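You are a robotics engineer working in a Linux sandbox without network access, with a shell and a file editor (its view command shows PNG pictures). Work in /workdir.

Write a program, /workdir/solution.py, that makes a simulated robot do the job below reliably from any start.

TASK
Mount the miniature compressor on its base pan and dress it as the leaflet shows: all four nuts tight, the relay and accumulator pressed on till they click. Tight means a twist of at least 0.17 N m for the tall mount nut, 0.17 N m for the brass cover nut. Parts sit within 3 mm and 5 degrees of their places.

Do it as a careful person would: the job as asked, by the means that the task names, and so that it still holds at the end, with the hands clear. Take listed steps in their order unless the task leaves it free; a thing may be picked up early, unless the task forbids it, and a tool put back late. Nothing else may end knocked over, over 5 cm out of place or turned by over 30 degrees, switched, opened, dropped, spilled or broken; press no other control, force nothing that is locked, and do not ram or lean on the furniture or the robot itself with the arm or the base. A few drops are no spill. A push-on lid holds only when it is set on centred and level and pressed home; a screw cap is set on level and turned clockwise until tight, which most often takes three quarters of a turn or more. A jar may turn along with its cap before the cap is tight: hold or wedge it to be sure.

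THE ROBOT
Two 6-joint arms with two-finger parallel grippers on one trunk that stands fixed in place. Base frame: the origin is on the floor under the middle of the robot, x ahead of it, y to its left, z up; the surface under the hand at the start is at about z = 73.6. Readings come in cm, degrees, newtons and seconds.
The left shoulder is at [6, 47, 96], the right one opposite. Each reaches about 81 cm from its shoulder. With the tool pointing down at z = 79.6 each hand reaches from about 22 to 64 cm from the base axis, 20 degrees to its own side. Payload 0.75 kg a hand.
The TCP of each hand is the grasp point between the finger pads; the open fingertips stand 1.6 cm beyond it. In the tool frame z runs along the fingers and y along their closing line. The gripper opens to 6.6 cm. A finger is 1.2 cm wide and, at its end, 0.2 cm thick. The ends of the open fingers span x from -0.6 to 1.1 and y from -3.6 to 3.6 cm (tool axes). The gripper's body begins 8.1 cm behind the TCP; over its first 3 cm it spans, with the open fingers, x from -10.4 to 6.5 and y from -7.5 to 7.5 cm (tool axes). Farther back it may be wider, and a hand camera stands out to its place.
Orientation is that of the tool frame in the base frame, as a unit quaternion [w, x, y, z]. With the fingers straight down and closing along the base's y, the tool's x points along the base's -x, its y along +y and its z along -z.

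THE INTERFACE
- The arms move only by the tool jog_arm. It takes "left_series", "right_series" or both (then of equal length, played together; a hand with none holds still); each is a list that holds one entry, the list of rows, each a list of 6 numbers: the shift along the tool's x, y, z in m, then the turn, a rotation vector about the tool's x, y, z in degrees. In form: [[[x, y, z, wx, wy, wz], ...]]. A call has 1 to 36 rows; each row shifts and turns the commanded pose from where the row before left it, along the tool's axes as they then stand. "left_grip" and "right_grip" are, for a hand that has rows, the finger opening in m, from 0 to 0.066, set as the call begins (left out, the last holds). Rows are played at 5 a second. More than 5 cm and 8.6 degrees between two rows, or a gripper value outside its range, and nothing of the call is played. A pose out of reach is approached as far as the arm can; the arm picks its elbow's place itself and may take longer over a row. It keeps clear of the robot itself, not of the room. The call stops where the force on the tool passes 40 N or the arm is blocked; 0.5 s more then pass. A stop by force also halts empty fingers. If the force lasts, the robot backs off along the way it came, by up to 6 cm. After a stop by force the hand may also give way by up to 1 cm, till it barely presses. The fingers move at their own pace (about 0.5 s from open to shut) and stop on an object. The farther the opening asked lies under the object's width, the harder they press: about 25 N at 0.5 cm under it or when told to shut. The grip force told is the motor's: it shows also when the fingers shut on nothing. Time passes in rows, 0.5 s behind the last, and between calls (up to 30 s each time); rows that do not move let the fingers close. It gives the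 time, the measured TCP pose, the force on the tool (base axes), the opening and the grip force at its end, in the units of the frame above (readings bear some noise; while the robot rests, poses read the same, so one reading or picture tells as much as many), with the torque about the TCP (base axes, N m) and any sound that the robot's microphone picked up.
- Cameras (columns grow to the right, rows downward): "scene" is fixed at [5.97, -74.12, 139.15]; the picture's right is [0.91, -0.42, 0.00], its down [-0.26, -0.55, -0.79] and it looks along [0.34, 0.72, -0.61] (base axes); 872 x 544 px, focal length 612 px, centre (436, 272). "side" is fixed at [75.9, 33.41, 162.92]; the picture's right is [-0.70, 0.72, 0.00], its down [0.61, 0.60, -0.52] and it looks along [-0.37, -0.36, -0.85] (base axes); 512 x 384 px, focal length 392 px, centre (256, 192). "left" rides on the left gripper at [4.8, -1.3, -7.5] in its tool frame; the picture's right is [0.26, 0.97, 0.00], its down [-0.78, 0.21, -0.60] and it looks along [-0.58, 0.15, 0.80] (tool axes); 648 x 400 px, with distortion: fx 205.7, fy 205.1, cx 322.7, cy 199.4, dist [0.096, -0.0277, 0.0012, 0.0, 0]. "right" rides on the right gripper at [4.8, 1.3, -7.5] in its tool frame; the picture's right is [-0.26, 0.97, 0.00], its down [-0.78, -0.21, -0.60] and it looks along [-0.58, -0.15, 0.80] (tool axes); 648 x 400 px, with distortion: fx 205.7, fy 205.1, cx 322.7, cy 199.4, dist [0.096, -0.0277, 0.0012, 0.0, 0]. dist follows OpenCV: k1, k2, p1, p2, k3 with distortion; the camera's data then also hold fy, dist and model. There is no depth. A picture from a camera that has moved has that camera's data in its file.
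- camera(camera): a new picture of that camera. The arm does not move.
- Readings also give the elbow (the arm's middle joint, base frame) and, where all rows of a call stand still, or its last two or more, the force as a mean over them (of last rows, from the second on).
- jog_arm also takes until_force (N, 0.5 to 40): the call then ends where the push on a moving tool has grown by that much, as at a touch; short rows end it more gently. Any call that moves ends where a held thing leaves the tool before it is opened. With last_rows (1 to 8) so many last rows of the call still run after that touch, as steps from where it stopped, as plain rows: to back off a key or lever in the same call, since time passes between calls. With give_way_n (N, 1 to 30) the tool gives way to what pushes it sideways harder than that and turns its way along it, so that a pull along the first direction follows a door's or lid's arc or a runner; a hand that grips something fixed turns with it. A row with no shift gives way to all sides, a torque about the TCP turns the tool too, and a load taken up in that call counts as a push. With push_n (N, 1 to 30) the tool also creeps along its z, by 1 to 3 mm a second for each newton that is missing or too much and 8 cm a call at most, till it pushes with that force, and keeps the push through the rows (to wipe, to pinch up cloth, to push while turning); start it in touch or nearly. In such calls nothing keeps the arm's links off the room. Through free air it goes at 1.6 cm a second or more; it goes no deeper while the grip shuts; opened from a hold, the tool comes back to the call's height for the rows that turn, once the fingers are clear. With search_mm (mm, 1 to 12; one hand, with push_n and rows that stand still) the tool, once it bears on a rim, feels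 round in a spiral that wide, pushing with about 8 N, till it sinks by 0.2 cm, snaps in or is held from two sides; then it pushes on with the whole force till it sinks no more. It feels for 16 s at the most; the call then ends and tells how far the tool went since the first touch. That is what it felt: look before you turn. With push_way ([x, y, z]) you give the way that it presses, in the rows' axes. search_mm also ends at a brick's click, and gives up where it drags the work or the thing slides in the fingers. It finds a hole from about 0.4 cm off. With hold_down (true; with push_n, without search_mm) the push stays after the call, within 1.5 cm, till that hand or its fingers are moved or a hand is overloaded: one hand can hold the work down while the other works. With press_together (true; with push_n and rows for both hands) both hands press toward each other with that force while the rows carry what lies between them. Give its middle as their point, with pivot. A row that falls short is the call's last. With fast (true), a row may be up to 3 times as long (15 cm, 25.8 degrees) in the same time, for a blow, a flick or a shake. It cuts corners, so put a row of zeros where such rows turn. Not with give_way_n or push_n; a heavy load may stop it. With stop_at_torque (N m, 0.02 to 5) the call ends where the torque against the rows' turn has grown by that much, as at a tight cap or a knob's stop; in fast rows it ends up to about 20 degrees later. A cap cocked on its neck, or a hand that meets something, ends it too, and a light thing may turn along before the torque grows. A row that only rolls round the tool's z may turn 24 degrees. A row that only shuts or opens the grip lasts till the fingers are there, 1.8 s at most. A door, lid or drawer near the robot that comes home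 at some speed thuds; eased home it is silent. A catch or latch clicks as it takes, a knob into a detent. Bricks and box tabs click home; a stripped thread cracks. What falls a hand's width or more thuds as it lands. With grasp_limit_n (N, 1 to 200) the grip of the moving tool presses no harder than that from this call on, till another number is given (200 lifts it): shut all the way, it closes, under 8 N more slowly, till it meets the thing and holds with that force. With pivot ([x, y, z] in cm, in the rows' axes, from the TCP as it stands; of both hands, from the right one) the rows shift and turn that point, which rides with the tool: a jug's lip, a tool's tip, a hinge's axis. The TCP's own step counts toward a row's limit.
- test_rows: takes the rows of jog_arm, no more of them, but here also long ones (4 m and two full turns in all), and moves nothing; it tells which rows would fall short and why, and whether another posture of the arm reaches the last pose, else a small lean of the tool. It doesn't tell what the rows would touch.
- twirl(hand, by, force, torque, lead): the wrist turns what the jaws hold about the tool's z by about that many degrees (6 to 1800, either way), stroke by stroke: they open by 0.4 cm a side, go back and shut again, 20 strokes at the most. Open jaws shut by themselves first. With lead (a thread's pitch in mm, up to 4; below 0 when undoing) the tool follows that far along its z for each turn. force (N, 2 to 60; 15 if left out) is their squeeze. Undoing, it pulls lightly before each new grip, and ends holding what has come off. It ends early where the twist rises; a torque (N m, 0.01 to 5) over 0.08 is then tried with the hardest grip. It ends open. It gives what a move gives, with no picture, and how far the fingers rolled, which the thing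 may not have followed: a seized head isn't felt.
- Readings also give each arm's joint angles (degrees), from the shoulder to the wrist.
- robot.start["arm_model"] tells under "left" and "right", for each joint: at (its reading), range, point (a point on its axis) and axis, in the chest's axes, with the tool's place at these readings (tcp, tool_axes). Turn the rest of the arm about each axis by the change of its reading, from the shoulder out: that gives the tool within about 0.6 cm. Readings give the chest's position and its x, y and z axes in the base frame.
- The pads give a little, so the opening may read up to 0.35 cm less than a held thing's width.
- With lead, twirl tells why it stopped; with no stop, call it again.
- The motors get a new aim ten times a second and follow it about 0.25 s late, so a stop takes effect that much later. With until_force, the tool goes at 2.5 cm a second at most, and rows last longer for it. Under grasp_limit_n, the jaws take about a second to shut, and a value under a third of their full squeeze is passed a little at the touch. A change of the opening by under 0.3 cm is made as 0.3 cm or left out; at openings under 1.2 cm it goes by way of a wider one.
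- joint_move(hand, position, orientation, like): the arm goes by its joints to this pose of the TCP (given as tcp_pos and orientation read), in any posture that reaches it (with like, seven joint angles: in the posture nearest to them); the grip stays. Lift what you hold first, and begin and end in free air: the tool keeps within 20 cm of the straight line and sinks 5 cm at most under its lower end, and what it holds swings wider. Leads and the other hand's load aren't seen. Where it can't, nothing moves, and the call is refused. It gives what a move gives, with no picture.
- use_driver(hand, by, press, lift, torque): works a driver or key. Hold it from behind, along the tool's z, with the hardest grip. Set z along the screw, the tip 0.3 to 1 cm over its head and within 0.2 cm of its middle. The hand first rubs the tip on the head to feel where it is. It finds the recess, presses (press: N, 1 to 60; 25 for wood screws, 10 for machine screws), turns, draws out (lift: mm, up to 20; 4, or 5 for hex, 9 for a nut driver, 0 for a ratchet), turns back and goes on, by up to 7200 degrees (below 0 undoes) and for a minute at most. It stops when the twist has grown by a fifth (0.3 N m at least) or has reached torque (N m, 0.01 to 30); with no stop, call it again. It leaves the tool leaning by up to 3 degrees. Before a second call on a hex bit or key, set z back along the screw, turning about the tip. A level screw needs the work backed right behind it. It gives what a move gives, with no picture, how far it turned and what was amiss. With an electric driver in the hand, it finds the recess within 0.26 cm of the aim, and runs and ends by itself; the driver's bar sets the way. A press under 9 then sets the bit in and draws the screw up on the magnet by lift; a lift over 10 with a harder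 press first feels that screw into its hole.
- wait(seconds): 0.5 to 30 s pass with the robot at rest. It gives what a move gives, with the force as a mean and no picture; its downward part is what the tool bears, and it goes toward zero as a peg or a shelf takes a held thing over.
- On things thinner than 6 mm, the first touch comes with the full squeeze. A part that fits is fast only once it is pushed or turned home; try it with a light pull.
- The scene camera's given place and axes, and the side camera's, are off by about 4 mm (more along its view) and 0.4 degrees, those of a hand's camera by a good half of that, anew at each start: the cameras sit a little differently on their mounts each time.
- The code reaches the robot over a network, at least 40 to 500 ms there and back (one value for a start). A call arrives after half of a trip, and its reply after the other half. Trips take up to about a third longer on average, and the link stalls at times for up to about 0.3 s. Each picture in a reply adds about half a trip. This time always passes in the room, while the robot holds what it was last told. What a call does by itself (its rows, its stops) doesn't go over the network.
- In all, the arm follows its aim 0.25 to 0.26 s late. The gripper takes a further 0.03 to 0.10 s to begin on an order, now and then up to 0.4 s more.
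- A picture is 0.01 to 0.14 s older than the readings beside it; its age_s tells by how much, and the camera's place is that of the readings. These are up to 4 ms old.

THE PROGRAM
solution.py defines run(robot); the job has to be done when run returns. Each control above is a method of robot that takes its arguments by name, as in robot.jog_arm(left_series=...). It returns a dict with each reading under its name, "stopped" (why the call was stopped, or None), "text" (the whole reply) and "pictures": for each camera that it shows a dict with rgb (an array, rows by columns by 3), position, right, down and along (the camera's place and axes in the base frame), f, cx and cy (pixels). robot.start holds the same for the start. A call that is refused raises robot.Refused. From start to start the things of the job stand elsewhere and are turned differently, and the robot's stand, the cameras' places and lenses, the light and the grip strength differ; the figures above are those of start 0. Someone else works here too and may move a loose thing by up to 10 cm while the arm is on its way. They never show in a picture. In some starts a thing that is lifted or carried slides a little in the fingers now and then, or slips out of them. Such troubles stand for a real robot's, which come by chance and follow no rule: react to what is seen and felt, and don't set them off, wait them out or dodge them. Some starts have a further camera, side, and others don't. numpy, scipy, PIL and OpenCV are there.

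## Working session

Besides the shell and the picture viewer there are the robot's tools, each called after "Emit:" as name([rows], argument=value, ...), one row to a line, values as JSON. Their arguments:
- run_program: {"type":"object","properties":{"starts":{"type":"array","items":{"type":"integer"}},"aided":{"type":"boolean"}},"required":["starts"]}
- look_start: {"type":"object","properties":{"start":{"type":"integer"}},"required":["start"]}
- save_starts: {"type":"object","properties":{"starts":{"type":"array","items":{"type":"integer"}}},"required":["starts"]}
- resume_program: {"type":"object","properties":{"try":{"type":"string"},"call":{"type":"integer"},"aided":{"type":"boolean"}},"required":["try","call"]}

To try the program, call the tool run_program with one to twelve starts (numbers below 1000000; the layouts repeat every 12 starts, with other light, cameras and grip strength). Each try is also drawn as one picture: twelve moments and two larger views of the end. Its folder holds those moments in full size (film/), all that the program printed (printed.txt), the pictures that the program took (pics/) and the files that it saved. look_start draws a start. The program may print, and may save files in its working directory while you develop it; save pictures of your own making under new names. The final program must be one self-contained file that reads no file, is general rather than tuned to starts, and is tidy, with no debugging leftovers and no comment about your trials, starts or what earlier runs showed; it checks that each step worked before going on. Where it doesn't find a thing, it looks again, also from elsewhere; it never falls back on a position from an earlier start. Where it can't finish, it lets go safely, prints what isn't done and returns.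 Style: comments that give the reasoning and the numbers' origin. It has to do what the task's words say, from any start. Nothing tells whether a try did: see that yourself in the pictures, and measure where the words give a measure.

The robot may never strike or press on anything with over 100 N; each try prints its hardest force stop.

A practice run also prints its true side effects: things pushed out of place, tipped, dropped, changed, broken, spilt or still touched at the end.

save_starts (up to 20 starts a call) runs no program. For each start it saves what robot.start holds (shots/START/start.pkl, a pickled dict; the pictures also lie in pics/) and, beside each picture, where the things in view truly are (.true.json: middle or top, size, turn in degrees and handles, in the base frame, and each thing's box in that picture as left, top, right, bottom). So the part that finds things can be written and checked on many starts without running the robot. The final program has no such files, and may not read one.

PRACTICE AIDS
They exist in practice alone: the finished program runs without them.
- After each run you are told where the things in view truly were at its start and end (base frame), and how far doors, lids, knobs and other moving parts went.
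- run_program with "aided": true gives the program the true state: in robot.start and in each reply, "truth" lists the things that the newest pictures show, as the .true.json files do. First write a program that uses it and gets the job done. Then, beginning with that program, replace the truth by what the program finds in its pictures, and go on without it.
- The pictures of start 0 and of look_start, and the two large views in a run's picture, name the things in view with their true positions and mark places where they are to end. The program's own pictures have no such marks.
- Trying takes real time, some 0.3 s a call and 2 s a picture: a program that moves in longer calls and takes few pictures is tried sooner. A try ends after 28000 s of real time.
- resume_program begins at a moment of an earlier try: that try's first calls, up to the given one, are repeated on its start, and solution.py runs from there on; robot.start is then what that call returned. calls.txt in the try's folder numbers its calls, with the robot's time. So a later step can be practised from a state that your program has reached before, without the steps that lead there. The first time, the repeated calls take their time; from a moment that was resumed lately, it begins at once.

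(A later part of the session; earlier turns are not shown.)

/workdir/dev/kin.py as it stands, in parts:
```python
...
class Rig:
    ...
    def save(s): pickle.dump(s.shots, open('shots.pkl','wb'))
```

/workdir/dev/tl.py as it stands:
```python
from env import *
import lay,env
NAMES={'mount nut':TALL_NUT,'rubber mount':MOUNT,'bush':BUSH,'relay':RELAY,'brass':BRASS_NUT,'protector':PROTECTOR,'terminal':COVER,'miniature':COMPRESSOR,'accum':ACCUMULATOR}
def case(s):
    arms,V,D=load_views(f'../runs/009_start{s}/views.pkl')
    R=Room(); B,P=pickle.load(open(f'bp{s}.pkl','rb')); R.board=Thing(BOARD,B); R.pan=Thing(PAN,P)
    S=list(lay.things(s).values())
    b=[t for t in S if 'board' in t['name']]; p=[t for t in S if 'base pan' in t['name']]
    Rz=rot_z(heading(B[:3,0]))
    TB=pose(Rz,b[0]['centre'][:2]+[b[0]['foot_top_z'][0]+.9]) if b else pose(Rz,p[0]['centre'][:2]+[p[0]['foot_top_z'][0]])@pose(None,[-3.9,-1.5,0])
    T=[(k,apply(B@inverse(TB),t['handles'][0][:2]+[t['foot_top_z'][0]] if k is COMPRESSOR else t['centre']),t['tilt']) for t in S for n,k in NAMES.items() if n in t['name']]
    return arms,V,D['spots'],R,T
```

```bash
cd /workdir && cat src/60_room.py
```

```text
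# ---------------------------------------------------------------------------------------------
# What is known of the room, and where a hand has space in it.
# ---------------------------------------------------------------------------------------------

# The front of the beam on which the arms stand, as test_rows shows it, with 1 cm to spare.
BEAM = np.array(slab([18.7], np.arange(-54, 54.1, 1.2), (75, 78, 81, 84.5)) + slab([16], np.arange(-54, 54.1, 2), [84.5]))


class Room:
    def __init__(self):
        self.board, self.pan, self.parts = None, None, []
        self.clutter = np.zeros((0, 3))    # points on the leaflet and on whatever else stands around
        self.workplace = None              # the pose at which the pan is to be worked on
        self.lane = np.zeros((0, 3))       # points over which the compressor is to be slid
        self.barred = []                   # tool poses on the way to which a hand has met something

    @property
    def holder(self):
        """Points round the post that is fixed to the board."""
        return apply(self.board.T, ring(1.3, 0, 8, HOLDER))

    def things(self, without=()):
        return [thing for thing in (self.board, self.pan, *self.parts) if thing and thing not in without]

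    def loose(self, kind=None):
        return [part for part in self.parts if not part.parent and kind in (None, part.kind)]

    def lacks(self, kind):
        return sum(part.kind is kind for part in self.parts) < kind.count

    def admit(self, part):
        """Add a part, if the kit lacks it and its place is free. Returns whether that is so."""
        welcome = self.lacks(part.kind) and not self.taken(apply(part.T, part.kind.middle), 0.3)
        if welcome:
            self.parts.append(part)
        return welcome

    def forget(self, *parts):
        self.parts = [part for part in self.parts if part not in parts]

    def mishaps(self, tool, within):
        """How often a hand has failed to get to about this pose."""
        return sum(norm((tool - T)[:3, 3]) < within and norm(rotvec(inverse(T) @ tool)) < 15 for T in self.barred)

    def move(self, thing, T):
        """Note a thing's new pose, and with it that of all that is mounted on it."""
        for part in self.parts:
            if part.parent is thing:
                self.move(part, T @ inverse(thing.T) @ part.T)
        thing.T = T

    def leeway(self, points, workplace, margin=3.0):
        """How far points lie outside the pan's way to a workplace, with 1 cm to spare for its
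        swerving and a margin round the workplace, where the unit would be in the gripper's way."""
        gaps = []
        for share in np.linspace(0, 1, 9):
            own = apply(inverse(between(self.pan.T, workplace, share)), points)[..., :2]
            gaps.append(np.linalg.norm(np.maximum(np.abs(own) - PAN_HALF, 0), axis=-1) - (margin if share == 1 else 1))
        return np.min(gaps, axis=0)

    def obstructs(self, kind, T, workplace):
        """Whether a part at T would be in the pan's way."""
        return self.leeway(apply(T, kind.shape.skin), workplace, 1.2 if kind is COMPRESSOR else 3).min() < 0

    def over_pan(self, points):
        return (np.abs(apply(inverse(self.pan.T), points)[..., :2]) < PAN_HALF).all(-1)

    def ground(self, points):
        """The height under these points of the pan's floor, the board or the table."""
        own = apply(inverse(self.board.T), points)
        above = -BOARD_THICKNESS * (np.abs(own[..., :2]) > BOARD_HALF).any(-1)
        return np.asarray(points)[..., 2] - own[..., 2] + np.where(self.over_pan(points), PAN_FLOOR, above)

    def taken(self, point, margin):
        """Whether a known thing fills the place."""
        return (np.linalg.norm((self.clutter - point)[:, :2], axis=1).min(initial=9) < 1.2
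                or any((solid.faces @ [*apply(inverse(thing.T), point), 1]).max() < margin
                       for thing in self.things() for solid in thing.shape.solids))

    def sights(self, views, thing, centre=None, radius=None):
        centre = thing.at if centre is None else centre
        radius = radius or np.linalg.norm(thing.shape.skin, axis=1).max()
        return [Sight(view, centre, radius, self.things([thing])) for view in views]


class Space:
    """The free space for a hand, as the room stands now."""

    def __init__(self, room, without=()):
        self.room = room
        self.points = np.vstack([BEAM, room.clutter] + [apply(thing.T, thing.shape.skin) for thing in room.things(without)])

    def clearance(self, T, opening, load=()):
        """The least distance from everything of the hand and of further solids in the tool frame."""
        solids, own = [*gripper(opening), *load], apply(inverse(T), self.points)
        corners = apply(T, np.vstack([solid.corners for solid in solids]))
        firsts = np.cumsum([0] + [len(solid.corners) for solid in solids])
        heights = corners[:, 2] - self.room.ground(corners)
        # Plain things such as cloth give no spots, so over the rest of the table the hand's body keeps 4 cm higher.
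        body = slice(firsts[2], firsts[6])
        places = apply(inverse(self.room.board.T), corners[body])[:, :2]
        beyond = np.minimum((np.abs(places) - BOARD_HALF).max(1) - 2, places[:, 0] + BOARD_HALF[0] + 4)
        heights[body] -= np.clip(1.5 * beyond, 0, 4)
        gaps = np.minimum(distances(solids, own[(np.abs(own - [-2, 0, -6]) < [16, 13, 20]).all(1)]),
                          np.minimum.reduceat(heights, firsts[:-1]))
        gaps[2:6] -= 0.3    # the body is known less well than the fingers
        return gaps.min()


def strain(arm, T):
    """How awkward a tool pose is for an arm: 0 well inside the joints' ranges, infinite out of reach."""
    true, q = arm.chain.solve(inverse(arm.base) @ T), arm.joints_for(T)
    true[4] = q[4]    # the robot plans its rows by the readings, so the wrist has to be bent in these
    if (true < JOINT_LOW).any() or (true > JOINT_HIGH).any():
        return math.inf
    slack = np.minimum(q - JOINT_LOW, JOINT_HIGH - q)
    return float((np.clip(1 - slack / 20, 0, 1) ** 2).sum()) + 0.3 * (q[5] / 170) ** 2 + (q[3] / 120) ** 2


def opening_for(kind, hold, slack=1.4):
    return min(FULLY_OPEN, kind.width(hold) + slack)


def backed_off(tool, distance):
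    """The tool drawn back along its fingers and a little upward."""
    return shifted(tool, distance * unit(UP - 2 * tool[:3, 2]))


class Stance:
    """A pose of a part, with the best tool pose and its cost for each arm and each hold. The
    tool must also reach rise cm higher and reserve cm farther, and have room to back off. passing
    tells that the part may not stay here."""

    def __init__(self, kind, T, space, arms, rise=2.0, most_lean=56, slack=1.4, extra_cost=lambda arm, tool: 0,
                 passing=False, reserve=0.8):
        if len(kind.spins) > 1 and abs(T[2, 2]) < 0.99:
            level = unit(np.cross(UP, T[:3, 2]))
            T = pose(np.column_stack([np.cross(level, T[:3, 2]), level, T[:3, 2]]), T[:3, 3])
        self.kind, self.T, self.space, self.arms, self.passing = kind, T, space, arms, passing
        self.rise, self.reserve, self.most_lean, self.slack, self.extra_cost = rise, reserve, most_lean, slack, extra_cost

    def best_tool(self, arm, hold, leniency=0.0):
        """(cost, tool pose) for one way of holding the part. A part that is already in the hand
        is never held quite as planned, so the tool may then lean by leniency degrees more, and use
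        up the few millimetres of reach and of clearance that a plan keeps in reserve."""
        if len(self.kind.spins) > 1 and abs(hold[1, 2]) < 0.7:
            hold = hold @ pose(rot_z(heading(hold[1]) - 90))
        options = []
        for tool in self.T @ np.array(self.kind.spins) @ inverse(hold):
            lean = math.degrees(math.acos(max(-1.0, min(1.0, -tool[2, 2]))))
            # The fingers close nearly level, or one of them would meet the ground first.
            if lean <= self.most_lean + leniency and abs(tool[2, 1]) < 0.45:
                cost = strain(arm, tool)
                if cost < math.inf:
                    reserve = 0 if leniency else self.reserve * tool[:3, 2] * [1, 1, 0]
                    cost = max(strain(arm, shifted(tool, rise * UP + reserve)) for rise in (0, self.rise)) + self.extra_cost(arm, tool)
                    cost += 0.6 * arm.overreach(tool) if self.kind is COMPRESSOR else 0
                    cost += 5 * self.space.room.mishaps(tool, self.kind.standoff + 2)
                    options.append((cost + (lean / 50) ** 2 + 2 * abs(tool[2, 1]), tool))
        best, opening = (math.inf, None), opening_for(self.kind, hold, self.slack)
        for cost, tool in sorted(options, key=lambda option: option[0]):
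            if cost >= best[0]:
                break
            gap = self.space.clearance(tool, opening, gripper(min(opening, self.kind.width(hold)))[:2])
            cost += 8 * max(0.0, 0.4 - gap) if gap > (-0.2 if leniency else 0.05) else math.inf
            away = (backed_off(tool, 0.5 * self.kind.standoff), backed_off(tool, self.kind.standoff), shifted(tool, 2 * UP))
            if cost < best[0] and all(self.space.clearance(T, opening) > min(gap, 0.3) - 0.2 for T in away):
                best = cost, tool
        return best

    def costs(self):
        return np.array([[self.best_tool(arm, hold)[0] for hold in self.kind.holds] for arm in self.arms])


def cheapest_route(start, goals, stops):
    """The first leg (arm, hold, stance) of the cheapest way from start to one of the goals,
    setting the part down and taking it anew at any of the stops. None if there is none."""
    def leg(a, b):
        costs = a.costs + b.costs
        arm, hold = np.unravel_index(costs.argmin(), costs.shape)
        return 1.5 + costs.min(), (a.arms[arm], a.kind.holds[hold], b)

    to_go = dict.fromkeys(goals, 0.0)
    for _ in range(4):
        for stop in stops:
            if stop not in goals:
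                to_go[stop] = min((leg(stop, other)[0] + rest for other, rest in to_go.items()), default=math.inf)
    cost, first = min(((leg(start, other)[0] + rest, leg(start, other)[1]) for other, rest in to_go.items()),
                      key=lambda option: option[0], default=(math.inf, None))
    return first if cost < math.inf else None
```

```bash
cd /workdir && sed -n 1,250p src/70_hands.py
```

```text
# ---------------------------------------------------------------------------------------------
# Going about the room, looking at things, taking them and setting them down.
# ---------------------------------------------------------------------------------------------

# Joint angles that hold a hand high and to its own side, out of the other's way.
PARK = np.array([-10.0, -15.0, 100.0, 0.0, 95.0, 0.0])
# Joint angles from which a hand's camera overlooks the table from 20 cm or more above it. Every
# joint varies among them, so that the calibration can tell the joints' errors apart.
OUTLOOKS = np.array([[-6, -8, 108, 10, 62, -25], [1, -5, 114, 11, 96, 6], [4, 14, 80, -8, 78, 5],
                     [25, -10, 105, 0, 80, 20], [15, -5, 115, 22, 48, 65], [30, -11, 120, 4, 50, 145],
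                     [45, 19, 71, -15, 100, 124], [45, 16, 88, 20, 52, 75], [55, 28, 52, -8, 108, 45],
                     [58, 27, 74, -32, 88, 15], [26, 18, 79, 18, 95, -55], [52, 14, 80, -15, 62, -75],
                     [55, 10, 104, -45, 66, -105], [35, -15, 122, 5, 40, -145], [18, -5, 114, -4, 99, -66]], float)


def joint_line(a, b):
    """Rows from one posture to another, at about 15 cm a second."""
    count = math.ceil(np.abs((b - a) / [3.0, 3.0, 4.0, 5.0, 5.0, 7.0]).max())
    return [a + share * (b - a) for share in eased(count)]


class Hands:
    def __init__(self, robot):
        self.robot, self.room = robot, Room()
        self.arms = [Arm(robot, hand) for hand in HANDS]
        self.stock_taken = True    # false once something has fallen or may have been pushed

    def other(self, arm):
        return self.arms[arm is self.arms[0]]

    def nearer_arm(self, place):
        return min(self.arms, key=lambda arm: norm(place - arm.chain.shoulder))

    # Going about

    def way_to(self, arm, goal):
        """Joint readings along the lowest arch to the goal that keeps clear of everything. Low,
        because a part may slip from the fingers. Its ends may be close to things; the clearance
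        has to grow with the distance from them."""
        space = Space(self.room, [arm.held])
        load = [solid.at(arm.hold) for solid in arm.held.shape.solids] if arm.held else []
        ends = [arm.tool, arm.tool_at(goal)]
        gaps = [space.clearance(end, arm.opening, load) for end in ends]

        def lack(q):
            T = arm.tool_at(q)
            needs = [0.7 * gap - 0.1 + 0.2 * norm((T - end)[:2, 3]) + 0.01 * norm(rotvec(inverse(end) @ T))
                     for end, gap in zip(ends, gaps)]
            gap = space.clearance(T, arm.opening, load)
            return min(1.5 + arm.weight / 10, *needs) - gap if gap > min(0.3, *gaps) - 0.2 else math.inf

        def line(a, b):
            return joint_line(a, b) if np.abs(b - a).max() > 0.3 else []

        def raised(end, height, slant):
            way = UP + slant * unit((arm.chain.shoulder - end[:3, 3]) * [1, 1, 0])
            return np.clip(arm.joints_for(shifted(end, way * max(0.0, height - end[2, 3]))), JOINT_LOW - 3, JOINT_HIGH + 3)

        narrow = []
        for slants, lift in itertools.product(((0, 0), (0, 0.6), (0.6, 0), (0.6, 0.6)), (0, 2, 4, 7, 10, 14, 19, 25)):
            up, down = (raised(end, lift + min(ends[0][2, 3], ends[1][2, 3]), slant) for end, slant in zip(ends, slants))
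            # Far out the shoulder cannot raise the compressor, so it does all its raising first.
            top = up + np.array([0, -1, 1, 0, 0, 0]) * max(0.0, up[1] - down[1]) * bool(arm.weight and arm.overreach(ends[1]))
            rising, way = line(arm.q, up), line(up, top) + line(top, down) + line(down, goal)
            narrow.append((max(map(lack, rising * bool(slants[0]) + way), default=0), rising + way or [goal]))
            if narrow[-1][0] <= 0:
                break
        lacking, way = min(narrow, key=lambda option: option[0])
        if lacking == math.inf:
            self.room.barred.append(ends[1])
            raise Trouble("there is no free way for the %s hand" % arm.hand)
        return way

    def go(self, arm, way, **options):
        arm.follow(way, **options)
        if arm.stopped:
            arm.lift(4)
            self.room.barred.append(arm.tool_at(way[-1]))
            self.stock_taken = False
            raise Trouble("the %s hand was stopped on its way" % arm.hand)

    def park(self, arm):
        if np.abs(arm.q - PARK).max() > 5:
            self.go(arm, self.way_to(arm, PARK))

    def travel(self, arm, T):
        self.park(self.other(arm))
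        self.go(arm, self.way_to(arm, np.clip(arm.joints_for(T), JOINT_LOW - 4, JOINT_HIGH + 3)))

    # Looking

    def survey(self):
        """Pictures of the whole table, from one hand after the other. Both begin and end parked."""
        views = []
        for arm in self.arms:
            for outlook in OUTLOOKS:
                self.go(arm, joint_line(arm.q, outlook) + [outlook] * 2, opening=FULLY_OPEN)
                views.append(arm.look())
            self.go(arm, joint_line(arm.q, PARK))
        return views

    def explore(self):
        """Calibrate the arms and find the kit. Returns what may be the parts that are not clearly seen."""
        for arm in self.arms:
            arm.restate(PARK)
        room, views = Room(), self.survey()
        features = [Features(view) for view in views]
        for gate in (8, 1, 0.4):
            spots = calibrate(self.arms, features, gate)
        room.board = find_board(views, spots)
        room.pan = find_pan(room, views)
        room.clutter = find_clutter(room, spots)
        self.room = room
        return find_parts(room, views, trusted=20)

    def complete_kit(self, candidates):
        """Look from near at the likeliest of what may be a lacking part, till none is lacking."""
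        self.stock_taken = False
        for _ in range(12):
            part = next(filter(self.room.admit, candidates), None)
            if part:
                candidates.remove(part)
                self.inspect(part)
        self.stock_taken = True

    def take_stock(self):
        """Look over the table again, and find anew whatever is no longer in its place."""
        room = self.room
        for arm in self.arms:
            self.park(arm)
        views = self.survey()
        fit = self.refit(room.pan, views, [1, 1, 0.05, 0.1, 0.1, 3], 1.5)
        room.move(room.pan, (fit if fit.support > BELIEVED else find_pan(room, views)).T)
        doubted = [part for part in room.loose() if Fit(part.shape, part.T, nearest_sights(room, part.kind, part.at, views, part))
                   .refine(LOOSE).support < BELIEVED]
        log("DOUBTED", [part.kind.name for part in doubted])
        room.forget(*doubted)
        self.complete_kit(find_parts(room, views, doubted=doubted))

    def viewpoints(self, arm, centre, distance, subject):
        """(strain, tool pose, line of sight) for poses from which this hand's camera sees centre."""
        space, options = Space(self.room), []
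        screens = [solid.at(thing.T) for thing in self.room.things([subject]) for solid in thing.shape.solids]
        outward = rot_z(heading(centre - arm.chain.shoulder))
        # While a part is unaccounted for, the hand keeps higher than any that lies about.
        margin = 1.5 if self.stock_taken else 3.5
        for lean, roll, off_axis in itertools.product((0, 25, 50), range(-135, 136, 45), (5, 30)):
            R = outward @ rot_y(180 - lean) @ rot_z(roll)
            sight = R @ rot_y(-off_axis)[:, 2]
            eye = centre - distance * sight
            tool = pose(R, eye - R @ arm.mount[:3, 3])
            cost = strain(arm, tool) + 20 * self.room.mishaps(tool, 3)
            if (cost < math.inf and sight[2] < -0.45 and space.clearance(tool, FULLY_OPEN) > margin
                    and not (subject and hidden((centre - subject.kind.radius * sight)[None], eye, screens, 0.0)[0])):
                options.append((cost, tool, sight))
        return options

    def look_round(self, centre, subject=None, count=3, distance=15.0, arm=None):
        """Pictures of a place from sides as different as the hand can reach."""
        arm = arm or self.nearer_arm(centre)
        options = []
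        for farther in (0, 2, 5, 9, 16):
            options += self.viewpoints(arm, centre, distance + farther, subject)
            # Lines of sight that scatter by 0.25 radians give the depth well enough.
            if len(options) >= count + 2 and (farther > 5 or norm(np.std([option[2] for option in options], axis=0)) > 0.25):
                break
        chosen = max(itertools.combinations(options[::1 + len(options) // 22], min(count, len(options))),
                     key=lambda group: min((norm(a[2] - b[2]) for a, b in itertools.combinations(group, 2)), default=0)
                     - 0.05 * sum(option[0] for option in group))
        tools, views = [option[1] for option in chosen], []
        while tools:
            tools.sort(key=lambda tool: -np.abs(arm.joints_for(tool) - arm.q).sum())
            self.travel(arm, tools.pop())
            if arm.opening < FULLY_OPEN - 0.3:
                arm.set_opening(FULLY_OPEN)
            views.append(arm.look())
        return views

    def refit(self, thing, views, spread, reach=0.45, axes=np.eye(3)):
        """A thing's fit near where it is thought to be. Other edges may mimic its own, so a fit
        farther off has to be clearly the better one."""
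        sights = self.room.sights(views, thing)
        fit = Fit(thing.shape, thing.T, sights).refine(spread, 0.15, axes)
        moved = Fit(thing.shape, thing.T, sights).search(np.minimum(reach, 2 * np.array(spread[:3])), 0.15, axes)
        distance = norm(moved.T[:3, 3] - thing.at)
        if distance and moved.refine(spread, max(0.15, reach / 4), axes).support > fit.support + 0.07 * distance / reach:
            fit = moved
        log("  refit", thing.kind.name if thing.kind else "pan", (fit.T[:3, 3] - thing.at) @ axes, rotvec(fit.T[:3, :3] @ thing.T[:3, :3].T) @ axes, fit.support, fit.count, snap(fit))
        return fit

    def inspect(self, part):
        """Look at a loose part from near, to know just how it rests. Returns whether it is there; if
        not, it is forgotten."""
        room, kind, place = self.room, part.kind, apply(part.T, part.kind.middle)
        views = self.look_round(place, part, 4, min(21, 11.5 + 1.5 * kind.span))
        sights = room.sights(views, part)
        if kind is COMPRESSOR:
            fit = fit_compressor(Fit(CORE, part.T, sights).search((0.9, 0.9, 0), 0.3).refine(LOOSE))
        else:
            fit = max(fit_part(room, kind, place, 0.9, sights), Fit(part.shape, part.T, sights).refine(LOOSE),
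                      key=lambda fit: fit.gain)
        log("INSPECT", kind.name, fit.T[:3, 3], fit.T[:3, 3] - part.at, angle(fit.T[:3, 2], UP), fit.support, fit.gain, snap(fit), keep(self, part, views), truth(self, kind, fit.T[:3, 3]))
        if kind in PALE_KINDS and fit.support < 0.5:
            rivals = {rival: fit_part(room, rival, place, 0.9, sights) for rival in PALE_KINDS}
            rival = max(rivals, key=lambda rival: rivals[rival].support)
            if rivals[rival].support > max(fit.support + 0.1, BELIEVED):
                # If that makes one too many of the rival's kind, all of them are to be found anew.
                room.forget(part, *([] if room.lacks(rival) else room.loose(rival)))
                room.admit(Thing(rival.shape, rivals[rival].T, rival))
                return False
        # Chrome mirrors the board and shows few of its edges, so they are counted rather than their share.
        if fit.gain < 11:
            room.forget(part)
            return False
        if kind is PROTECTOR:
            tell_ends_apart(fit)
        # What stands nearly flat stands quite flat.
        flat = self.room.board.axis * np.sign(fit.T[2, 2])
        part.T = pose(swing(fit.T[:3, 2], flat) @ fit.T[:3, :3], fit.T[:3, 3]) if angle(fit.T[:3, 2], flat) < 7 else fit.T
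        return True

    def locate(self, kind, part=None):
        """A loose part of a kind, seen from near: the given one, unless it is gone."""
        for looks_left in (2, 1, 0):
            if part not in self.room.parts:
                part = min(self.room.loose(kind), key=lambda part: norm(part.at - self.room.pan.at), default=None)
            if part and self.inspect(part):
                return part
            if looks_left:
                self.take_stock()
        raise Trouble("no loose %s was found" % kind.name)

    def has_lost(self, arm):
        arm.pause(6)
        return arm.opening < 0.5

    def check_grip(self, arm):
        # The pads give by 1 to 2 mm.
        if abs(arm.opening + 0.15 - arm.held.kind.width(arm.hold)) > 0.45:
            raise Trouble("the %s is not in the fingers" % arm.held.kind.name)

    def check_hold(self, arm):
        """See how the part sits in the fingers, since it may slide at any time. Returns the view."""
        self.check_grip(arm)
        part, view = arm.held, arm.look()
        part.T = view.tool @ arm.hold
        fit = self.refit(part, [view], [0.3, 0.05, 0.3, 2, 8, 2], 0.6, view.tool[:3, :3])
        if fit.support < BELIEVED:
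            raise Trouble("the %s does not sit in the fingers as it should" % part.kind.name)
        # One picture misjudges the part's distance by up to 1.5 mm, and its tilt by up to 5 degrees
```

```bash
cd /workdir && sed -n 250,474p src/70_hands.py
```

```text
        # One picture misjudges the part's distance by up to 1.5 mm, and its tilt by up to 5 degrees
        # (a long part's by 2). So while nothing has slid, these are kept as the part was taken.
        sight, shift = unit(part.at - view.eye), fit.T[:3, 3] - part.at
        slid = norm(np.cross(shift, sight)) > 0.15 or angle(fit.T[:3, 2], part.axis) > (6 if part.kind.height < 4 else 2.5)
        if not slid:
            arm.depth_error = np.clip(shift @ sight, -0.15, 0.15)
        part.T = pose((fit if slid or part.kind is COMPRESSOR else part).T[:3, :3], fit.T[:3, 3] - arm.depth_error * sight)
        arm.hold = inverse(view.tool) @ part.T
        log("  hold", slid, part.at, angle(part.axis, UP), truth(self, part.kind, part.at))
        return view

    # Taking and setting down

    def close_in(self, arm, tool, standoff):
        """Bring the open fingers round a thing, correcting once half way in."""
        arm.glide(backed_off(tool, 0.55 * standoff), 0.8)
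        if arm.settle(backed_off(tool, 0.55 * standoff), within=0.2, within_height=0.4):
            arm.glide(shifted(tool, 0.1 * UP), 0.5)
            if arm.settle(tool, within=0.1, within_height=0.15):
                log("  take miss", arm.miss(tool))
                return
        arm.glide(backed_off(tool, standoff), 0.8)
        self.room.barred.append(tool)
        raise Trouble("the %s hand does not get to its grip" % arm.hand)

    def slides(self, arm, part, nearer):
        """(cost, way, the loose parts on it, its lane) for each way by which the compressor can be slid
        so much nearer to an arm. At a pinch, half of the reserve in the arm's strength is used up."""
        room, outline = self.room, apply(part.T, part.shape.skin)
        inward = unit((arm.chain.shoulder - part.at) * [1, 1, 0])
        obstacles = {thing: apply(thing.T, thing.shape.skin) for thing in room.things([part])} | {room.board: room.holder}

        def gaps(points):
            tree = spatial.cKDTree(points[:, :2])
            return {thing: tree.query(theirs[:, :2])[0].min() for thing, theirs in obstacles.items()}

        before = gaps(outline)
        for short, aslant in itertools.product((0, min(nearer, 0.75)), range(-40, 41, 10)):
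            way = rot_z(aslant) @ inward * (nearer - short) / math.cos(math.radians(aslant))
            lane = np.vstack([outline + share * way for share in np.linspace(0, 1, 12)])
            met = [thing for thing, gap in gaps(lane).items() if gap < min(1.1, before[thing] - 0.1)]
            on_board = (np.abs(apply(inverse(room.board.T), part.at + way)[:2]) < BOARD_HALF - BODY_RADIUS).all()
            if (on_board or nearer == short) and all(thing in room.loose() for thing in met):
                crowding = -min(0, room.leeway(outline + way, room.workplace).min() + 1.5)
                yield norm(way) + 10 * len(met) + 20 * crowding + 60 * short, way, met, lane

    def plan_slide(self, arm, part, nearer):
        """(way, the loose parts on it) of the best slide. Its lane is then kept free."""
        options = list(self.slides(arm, part, nearer))
        if not options:
            raise Trouble("the compressor stands too far out to be lifted")
        _, way, met, self.room.lane = min(options, key=lambda option: option[0])
        return way, met

    def take(self, arm, part, stance, hold):
        kind, tool = part.kind, stance.best_tool(arm, hold)[1]
        grip = inverse(part.T) @ tool
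        arm.set_opening(opening_for(kind, hold))
        self.travel(arm, backed_off(tool, kind.standoff))
        fit = self.refit(part, [arm.look()], [0.3, 0.3, 0.03, 0.3, 0.3, 2])
        if fit.support < BELIEVED or norm(fit.T[:3, 3] - part.at) > 0.8:
            raise Trouble("the %s is not where it was" % kind.name)
        slide = self.plan_slide(arm, part, arm.overreach(tool))[0] if kind is COMPRESSOR else np.zeros(3)
        part.T = fit.T
        self.close_in(arm, part.T @ grip, kind.standoff)
        arm.hold, arm.depth_error = inverse(arm.tool) @ part.T, 0.0
        arm.hold[1, 3] = 0.0
        arm.squeeze(8 if kind.rubber else FULL_GRIP)
        if norm(slide) > 0.5:
            arm.glide(shifted(arm.tool, slide + UP), 0.4, shifted(arm.tool, UP), free=False)
            log("  slid", slide, arm.miss(tool), arm.overreach(arm.tool), arm.force)
        arm.held, arm.taken_from = part, shifted(part.T, arm.miss(part.T @ grip) * [1, 1, 0])
        arm.lift(2.0)
        self.check_hold(arm)

    def let_go(self, arm, slack=1.4):
        """Open the fingers and draw them back."""
        part, tool = arm.held, arm.tool
        part.T, arm.held = tool @ arm.hold, None
        arm.rest()
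        arm.set_opening(min(FULLY_OPEN, arm.opening + 0.15 + slack))
        arm.glide(backed_off(tool, part.kind.standoff), 0.6)

    def set_down(self, arm, stance):
        arm.held.stopovers.append(stance.T)
        tool = stance.best_tool(arm, arm.hold, 10)[1]
        if tool is None:
            raise Trouble("the %s has turned in the fingers" % arm.held.kind.name)
        self.travel(arm, shifted(tool, 2.0 * UP))
        arm.glide(shifted(tool, 0.7 * UP), 0.5)
        height = arm.lower(tool, PAD, 0.05 if arm.held.kind.rubber else -0.3)
        log("  set down", height)
        self.let_go(arm)

    def surroundings(self, part, passing):
        """A search tree of the points, as seen from above, that a part to be set down has to keep off."""
        room = self.room
        points = [room.clutter, room.holder] + [apply(thing.T, thing.shape.skin) for thing in room.things([part, room.board])]
        if not passing and room.loose(COMPRESSOR) not in ([], [part]):
            points.append(room.lane)
        return spatial.cKDTree(np.vstack(points)[:, :2])

    def free_spots(self, part, passing):
        """Places with room round them, on the board or on the table by its left end: some that both
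        hands reach, and some near each. A part that is only passing may also stand in the pan, or where
        the pan or the compressor are to go."""
        room, span = self.room, part.kind.radius if part.kind is ACCUMULATOR else part.kind.span
        own = np.array(slab(np.arange(-12, 12.1, 1.5), np.arange(-33, 48.1, 1.5), [0]))
        on_board = (np.abs(own[:, :2]) < BOARD_HALF - min(span, 4) - 1).all(1)
        spots = apply(room.board.T, own)
        spots[:, 2] = room.ground(spots)
        free = self.surroundings(part, passing).query(spots[:, :2])[0] - span
        if not passing:
            free = np.minimum(free, room.leeway(spots, room.workplace) + 1.2 - span)
        usable = (free > 1.5) & (on_board | (own[:, 1] > BOARD_HALF[1] + span + 3))
        reaches = np.array([np.linalg.norm((spots - arm.chain.shoulder)[:, :2], axis=1) for arm in self.arms])
        chosen = []
        for reach in (reaches.max(0), *reaches):
            # The arms are handiest from 40 to 54 cm before their shoulders.
            worth = np.where(usable, np.minimum(free, 5.0) + 1.5 * on_board - 0.5 * np.maximum(0, np.abs(reach - 47) - 7), -np.inf)
            for _ in range(3):
                for spot in chosen:
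                    worth[np.linalg.norm(spots - spot, axis=1) < 4] = -np.inf
                if worth.max() > -np.inf:
                    chosen.append(spots[worth.argmax()])
        return chosen

    def stops(self, part, lying, passing):
        """Stances in which a part can be set down on its way. The accumulator cannot stand."""
        kind, space = part.kind, Space(self.room, [part])
        if lying:
            rests = [pose(rot_z(yaw) @ rot_y(90), kind.radius * UP) for yaw in range(0, 360, 45) if kind is not COMPRESSOR]
        elif kind is COMPRESSOR:
            rests = [pose(rot_z(yaw)) for yaw in range(0, 360, 30)]
        else:
            flips = (0, 180) if part.axis[2] < -0.5 and not kind.rubber else (0,)
            rests = [pose(rot_x(flip), -kind.foot) for flip in flips if kind is not ACCUMULATOR]

        def stop(T):
            # A part that has been here before did not get on from here.
            visits = sum(norm((T - U)[:3, 3]) < 2.5 and angle(T[:3, 2], U[:3, 2]) < 20 for U in part.stopovers)
            # It never lands quite as planned, so more reach is asked than taking it needs.
            return Stance(kind, T, space, self.arms, 3.5, 53, extra_cost=lambda arm, tool: 2 * visits, passing=passing)

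        poses = [pose(self.room.board.T[:3, :3], spot) @ rest for spot in self.free_spots(part, passing) for rest in rests]
        surroundings = self.surroundings(part, passing)
        return [stop(T) for T in poses if surroundings.query(apply(T, kind.shape.skin)[:, :2])[0].min() > 0.7
                and (passing or not self.room.obstructs(kind, T, self.room.workplace))]

    def next_leg(self, part, goals=None):
        """(start, arm, hold, end) of the next move toward one of the goals; without goals, toward any
        spot where it can stay. None if there is none. Only if nothing else will do is a part laid on its
        side, where it may roll, or left to ride in the pan while that is drawn."""
        @functools.lru_cache(maxsize=None)
        def boxed_in(arm, nearer):
            return part.kind is COMPRESSOR and not any(self.slides(arm, part, nearer))

        room = self.room
        start = Stance(part.kind, part.T, Space(room, [part]), self.arms, reserve=0.0,
                       extra_cost=lambda arm, tool: 20 * boxed_in(arm, math.ceil(arm.overreach(tool) / 0.7) * 0.7))
        stops, leg = [], None
        for lying, passing in itertools.product((False, True), repeat=2):
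            if not leg:
                stops += self.stops(part, lying, passing)
                leg = cheapest_route(start, goals or [stop for stop in stops if not stop.passing], stops)
        if not (leg or goals or room.over_pan(part.at)):
            leg = cheapest_route(start, [stop for stop in stops if room.over_pan(stop.T[:3, 3])], stops)
        log(*(["LEG", part.kind.name, part.at, leg[0].hand, leg[1][:3, 2], "goal" if leg[2] in (goals or ()) else "stop", leg[2].T[:3, 3], leg[2].T[:3, 2], "cpu", time.process_time()] if leg else ["NO LEG", part.kind.name, part.at]))
        return leg and (start, *leg)

    def open_leg(self, part, goals=None):
        """The next leg. If another part stands in its way, that is moved instead, and None returned."""
        leg = self.next_leg(part, goals)
        if not leg:
            return self.make_room(part)
        start, arm, hold, _ = leg
        tool = start.best_tool(arm, hold)[1]
        if part.kind is COMPRESSOR:
            for other in self.plan_slide(arm, part, arm.overreach(tool))[1]:
                return self.put_aside(self.locate(other.kind, other))
        return leg

    def put_aside(self, part):
        """Carry a part to where it can stay."""
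        for _ in range(5):
            leg = self.open_leg(part)
            if not leg:
                return
            start, arm, hold, stop = leg
            self.take(arm, part, start, hold)
            self.set_down(arm, stop)
            if not stop.passing or (self.room.over_pan(part.at) and not self.next_leg(part)):
                return
            part = self.locate(part.kind, part)

    def make_room(self, part):
        """Move away the nearest neighbour of a part that the fingers cannot get at."""
        for other in sorted(self.room.loose(), key=lambda other: norm(other.at - part.at) - other.kind.span):
            if other is not part and norm(other.at - part.at) < other.kind.span + part.kind.span + 5 and self.next_leg(other):
                return self.put_aside(self.locate(other.kind, other))
        raise Trouble("the fingers cannot get at the %s" % part.kind.name)

    def empty_hand(self, arm):
        """After trouble: put down what the hand still holds."""
        part = arm.held
        if part and self.has_lost(arm):
            self.room.forget(part)
            arm.held, self.stock_taken = None, False
            arm.lift(part.kind.standoff)
        elif part:
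            def cost(stop):
                own, tool = stop.best_tool(arm, arm.hold, 10)
                return own if tool is None else own + arm.weight * max(0.0, arm.overreach(arm.tool) - arm.overreach(tool))

            back = Stance(part.kind, arm.taken_from, Space(self.room, [part]), self.arms)
            for lying, passing in itertools.product((False, True), repeat=2):
                stop = min(self.stops(part, lying, passing) + [back] * passing, key=cost, default=None)
                if stop and cost(stop) < math.inf:
                    return self.set_down(arm, stop)
            # It cannot rest as it is held, so it is lowered till it touches, let go and found again.
            tool = min((pose(rot_z(heading(spot - arm.chain.shoulder)) @ rot_y(180), spot + 2 * UP)
                        for spot in self.free_spots(part, True) or [arm.taken_from[:3, 3]]), key=lambda tool: strain(arm, tool))
            self.travel(arm, shifted(tool, (part.kind.span + 3) * UP))
            arm.lower(tool, PAD, -0.4)
            self.let_go(arm)
```

```bash
cd /workdir && cat dev/dry.py && cat mk && ls runs | tail -14 && ls runs/038_start68 | head -30
```

```text
from tl import *
import sys,traceback
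class Dry(Job):
    def __init__(self,arms,R):
        self.arms,self.room,self.sighted=arms,R,None; self.legs=[]; self.looks=0; self.stock_taken=True; self.placed={}; self.done=set(); self.unmoved=[]
        for a in arms: a.q=PARK.copy(); a.held=None; a.opening=6.6
    def go(self,arm,way,**o): arm.q=way[-1]
    def look_round(self,centre,subject=None,count=3,distance=15.,arm=None):
        for a in self.arms: a.look=lambda:None; a.set_opening=lambda o,a=a:setattr(a,'opening',o)
        v=super().look_round(centre,subject,count,distance,arm); self.looks+=len(v)
        if len(v)<count: self.legs.append(f'FEW{len(v)}')
    def inspect(self,p): self.look_round(apply(p.T,p.kind.middle),p,4,11.5+1.5*p.kind.span); return True
    def sight(self,arm,parent):
        if self.sighted!=(arm,parent): self.look_round(apply(parent.T, STUD_CIRCLE + 5 * UP if parent is self.room.pan else 7 * UP), None, 4, 18, arm); self.sighted=arm,parent
    def check_beneath(self,*a): pass
    def take_stock(self,r=()): pass
    def take(self,arm,part,st,hold):
        c,tool=st.best_tool(arm,hold); arm.opening=opening_for(part.kind,hold); self.travel(arm,backed_off(tool,part.kind.standoff))
        arm.held,arm.hold=part,inverse(tool)@part.T
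        if part.kind is COMPRESSOR and arm.overreach(tool): w=self.plan_slide(arm,part,arm.overreach(tool))[0]; tool=shifted(tool,w); self.legs.append(f'SLIDE{w[:2].round()}{arm.overreach(tool):.1f}')
        arm.q=arm.joints_for(shifted(tool,2*UP)); arm.opening=part.kind.width(hold)
        self.legs.append(f'{part.kind.name.split()[-1][:3] if part.kind is not BRASS_NUT else "bra"}:{arm.hand[0]}{angle(tool[:3,2],-UP):.0f}'+(f'({c:.0f})' if c>2.5 else ''))
    def set_down(self,arm,st):
        arm.held.stopovers.append(st.T); c,tool=st.best_tool(arm,arm.hold,10); self.travel(arm,shifted(tool,st.rise*UP)); p=arm.held; p.T=tool@arm.hold; arm.held=None
        arm.q=arm.joints_for(backed_off(tool,p.kind.standoff)); self.legs[-1]+=f'>{angle(tool[:3,2],-UP):.0f}'+('L' if abs(p.T[2,2])<.5 else '')+(f'({c:.0f})' if c>2.5 else '')
        if p.kind is COMPRESSOR: self.legs[-1]+=f'OVER{arm.overreach(tool):.1f}'
    def draw_pan(self,arm,handle,way):
        c,tool=self.pan_grip(arm,handle,way); B=inverse(self.room.board.T)@self.drawn(handle,way)
        self.legs.append(f'[DRAW {c:.1f} {arm.hand[0]} {handle.round()} lean{angle(tool[:3,2],-UP):.0f} {abs(tool[:3,1]@unit(way)):.1f} asl{angle(way[:2],(arm.chain.shoulder-tool[:3,3])[:2]):.0f}-> {B[:2,3].round(1)} {rotvec(B)[2]:.0f}]'); T=self.drawn(handle,way); [setattr(p,'T',T@inverse(self.room.pan.T)@p.T) or self.legs.append('RIDE') for p in self.room.loose() if self.room.over_pan(p.at)]; self.room.move(self.room.pan,T)
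    def mount(self,step):
        room=self.room; parent = room.pan if step.on_pan else next(part for part in room.parts if part.kind is COMPRESSOR)
        self.bring_pan_near(); [self.put_aside(p) for p in room.loose() if step.kind in (MOUNT,COMPRESSOR) and p.kind is not step.kind and room.over_pan(p.at) and self.next_leg(p)]; arm=self.fetch(step,parent); p=arm.held; self.set_down(arm,self.goal(step,p,parent)); p.parent=parent; self.placed[step]=1; self.legs[-1]+='!'
env.LOG=open('/tmp/dry.txt','w')
for arg in sys.argv[1:]:
    s=int(arg.split(':')[0])
    arms,V,sp,R,T=case(s); R0=env._U(open(f'room{s}.pkl','rb')).load(); R.clutter=R0.clutter; t=time.process_time()
    for k,p,tilt in T:
        m=min((m for m in R0.parts if m.kind is k),key=lambda m:norm(m.at-p))
        if norm(m.at-p)>0.8 or abs(angle(m.axis,UP)-tilt)>8 or tilt==0 and k is not COMPRESSOR: m=Thing(k.shape,pose(R.board.T[:3,:3]@rot_z(77*s)@rot_y(tilt),p),k)
        m.parent=None; R.parts.append(m)
    for k,n in [(k,k.count) for k in TINTS]:
        for m in R0.parts:
            if m.kind is k and len(R.loose(k))<n and all(norm(m.at-o.at)>2 for o in R.parts): m.parent=None; R.parts.append(m)
    for m in R.parts: m.stopovers=[]
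    if ':' in arg:
        M=pickle.load(open(f'bp{arg.split(":")[1]}.pkl','rb'))[0]@inverse(R.board.T)
        if arg.count(':')>1: M=shifted(M,np.array(eval(arg.split(':')[2])))
        R.clutter=apply(M,R.clutter)
        for th in R.things(): th.T=M@th.T
        s=arg.replace(':','_')
    if 'CK' in os.environ: K=restore(os.environ['CK']); arms,R=K.arms,K.room
    J=Dry(arms,R)
    try:
        J.bring_pan_near()
        for st in STEPS: J.mount(st)
    except Exception as e: J.legs.append(str([(p.kind.name,round(norm((p.at-J.nearer_arm(p.at).chain.shoulder)[:2]),1),round(angle(p.axis,UP))) for p in R.loose() if p.kind.name in str(e)])+'TROUBLE '+str(e)+' '+'/'.join(f.name for f in traceback.extract_tb(e.__traceback__)))
    im=np.full((420,640,3),255,np.uint8); Bi=inverse(R.board.T); P=lambda p:(lambda p:(int(340-p[1]*6.5),int(190-p[0]*6.5)))(apply(Bi,p))
    for th in R.things():
        for p in apply(th.T,th.shape.skin): cv2.circle(im,P(p),1,(0,0,0) if not th.kind else (0,0,200),-1)
        if th.kind: cv2.putText(im,th.kind.name[:3],P(th.at),0,0.4,(200,0,0))
    for p in [*R.clutter,*R.lane]: cv2.circle(im,P(p),0,(0,160,0),-1)
    for a in arms:
        for r in (57,68): cv2.circle(im,P(a.chain.shoulder),int(r*6.5),(255,150,0))
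    cv2.putText(im,str(s),(5,20),0,0.7,(0,0,0)); cv2.imwrite(f'/workdir/v/dry{s}.png',im)
    print(f'L{s} cpu {time.process_time()-t:.0f} legs {len(J.legs)} looks {J.looks}',' '.join(J.legs),flush=True)
#!/bin/bash
# mk [UPTO] [RESUME] [SKIP]
cd /workdir; cat src/*.py dev/devlib.py > solution.py; echo "UPTO=${1:-99}; RESUME='${2:-}'; SKIP=[${3:-}]" >> solution.py; cat dev/main.py >> solution.py; python3 -c "import solution"
036_start54
037_start54
038_start60
038_start61
038_start62
038_start63
038_start64
038_start65
038_start66
038_start67
038_start68
038_start69
038_start70
038_start71
calls.txt
ck_366.pkl
ck_446.pkl
ck_507.pkl
ck_99.pkl
close
film
film.png
log.txt
pics
printed.txt
snap
solution.py
```

View /workdir/start0/pics/000_scene.png

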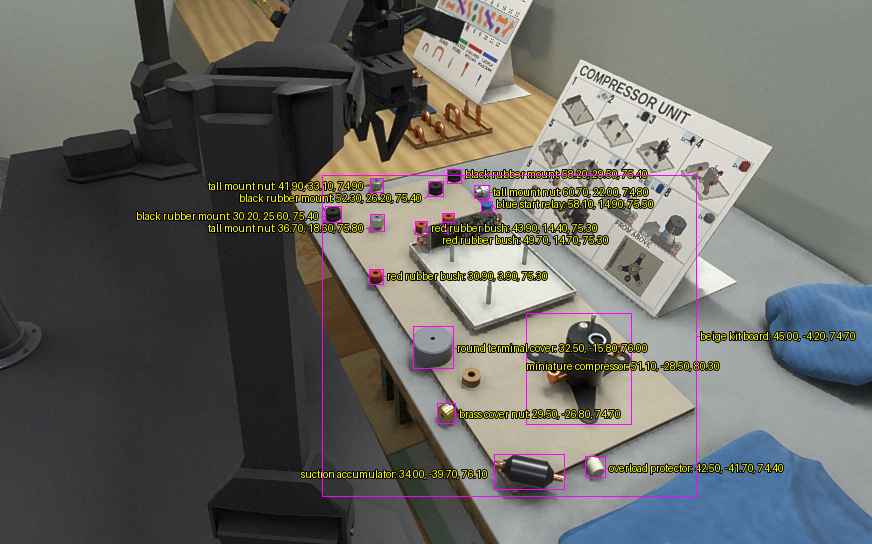

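```bash
cd /workdir/dev && (python3 dry.py 11 > /tmp/d11.txt 2>&1 &) ; CK=../runs/038_start68/ck_99.pkl python3 dry.py 8; sleep 15; cat /tmp/d11.txt; cd .. && python3 -c "
from PIL import Image
a=Image.open('v/dry11.png');b=Image.open('v/dry8.png');m=Image.new('RGB',(1280,420));m.paste(a,(0,0));m.paste(b,(640,0));m.resize((1920,630)).save('v/m.png')"; grep -n "PAN_HALF\s*=\|PAN_HALF,\|BOARD_HALF.*=\|HOLDER\s*=\|STUD_CIRCLE\s*=" src/*.py
```

```text
L8 cpu 83 legs 16 looks 64 acc:r8>10L bra:r50>40(3) [DRAW 2.3 r [-9. -3.  2.] lean10 0.8 asl17-> [-4.7 -3.7] 2] mou:l40>40 mou:r20>20! SLIDE[-0. -0.]0.0 com:r20>20OVER0.0 acc:r0>0L bus:l1>0 [DRAW 3.3 r [ 6. -2.  4.] lean20 0.9 asl12-> [-8.1 -4.5] -13] mou:l20>20! mou:l47>20L mou:l40>50 mou:r0>0! com:r20>20OVER1.8! [('red bush', 52.4, 0), ('red bush', 71.8, 3), ('red bush', 66.5, 3)]TROUBLE the fingers cannot get at the red bush <module>/mount/fetch/open_leg/make_room
L11 cpu 63 legs 13 looks 60 acc:r18>18L acc:l20>20L cov:r8>20 cov:l20>20 bra:r40>40 pro:l30>30 [DRAW 5.5 r [-5. -8.  4.] lean40 0.7 asl7-> [-3.6 -5.6] -16] [DRAW 2.4 r [-9.  5.  2.] lean20 0.9 asl29-> [-7.5 -4.7] -7] bra:l0>0 pro:l0>0 nut:l48>40 nut:l0>0 [('rubber mount', 51.3, 0), ('rubber mount', 52.9, 29), ('rubber mount', 59.4, 23)]TROUBLE the fingers cannot get at the rubber mount <module>/mount/fetch/open_leg/make_room
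src/50_shapes.py:127:BOARD_HALF, BOARD_THICKNESS = np.array([14.5, 36.0]), 0.9
src/50_shapes.py:128:HOLDER = np.array([-10.55, -18.5])
src/50_shapes.py:133:PAN_HALF, PAN_FLOOR, PAN_RIM = np.array([9.5, 12.0]), 1.2, 1.8
src/50_shapes.py:134:STUD_CIRCLE = np.array([-1.0, -1.5, 0.0])
src/50_shapes.py:142:    for turn, (x, y) in zip((0, 90, 180, 270), [PAN_HALF, PAN_HALF[::-1]] * 2):
src/60_room.py:58:            gaps.append(np.linalg.norm(np.maximum(np.abs(own) - PAN_HALF, 0), axis=-1) - (margin if share == 1 else 1))
```

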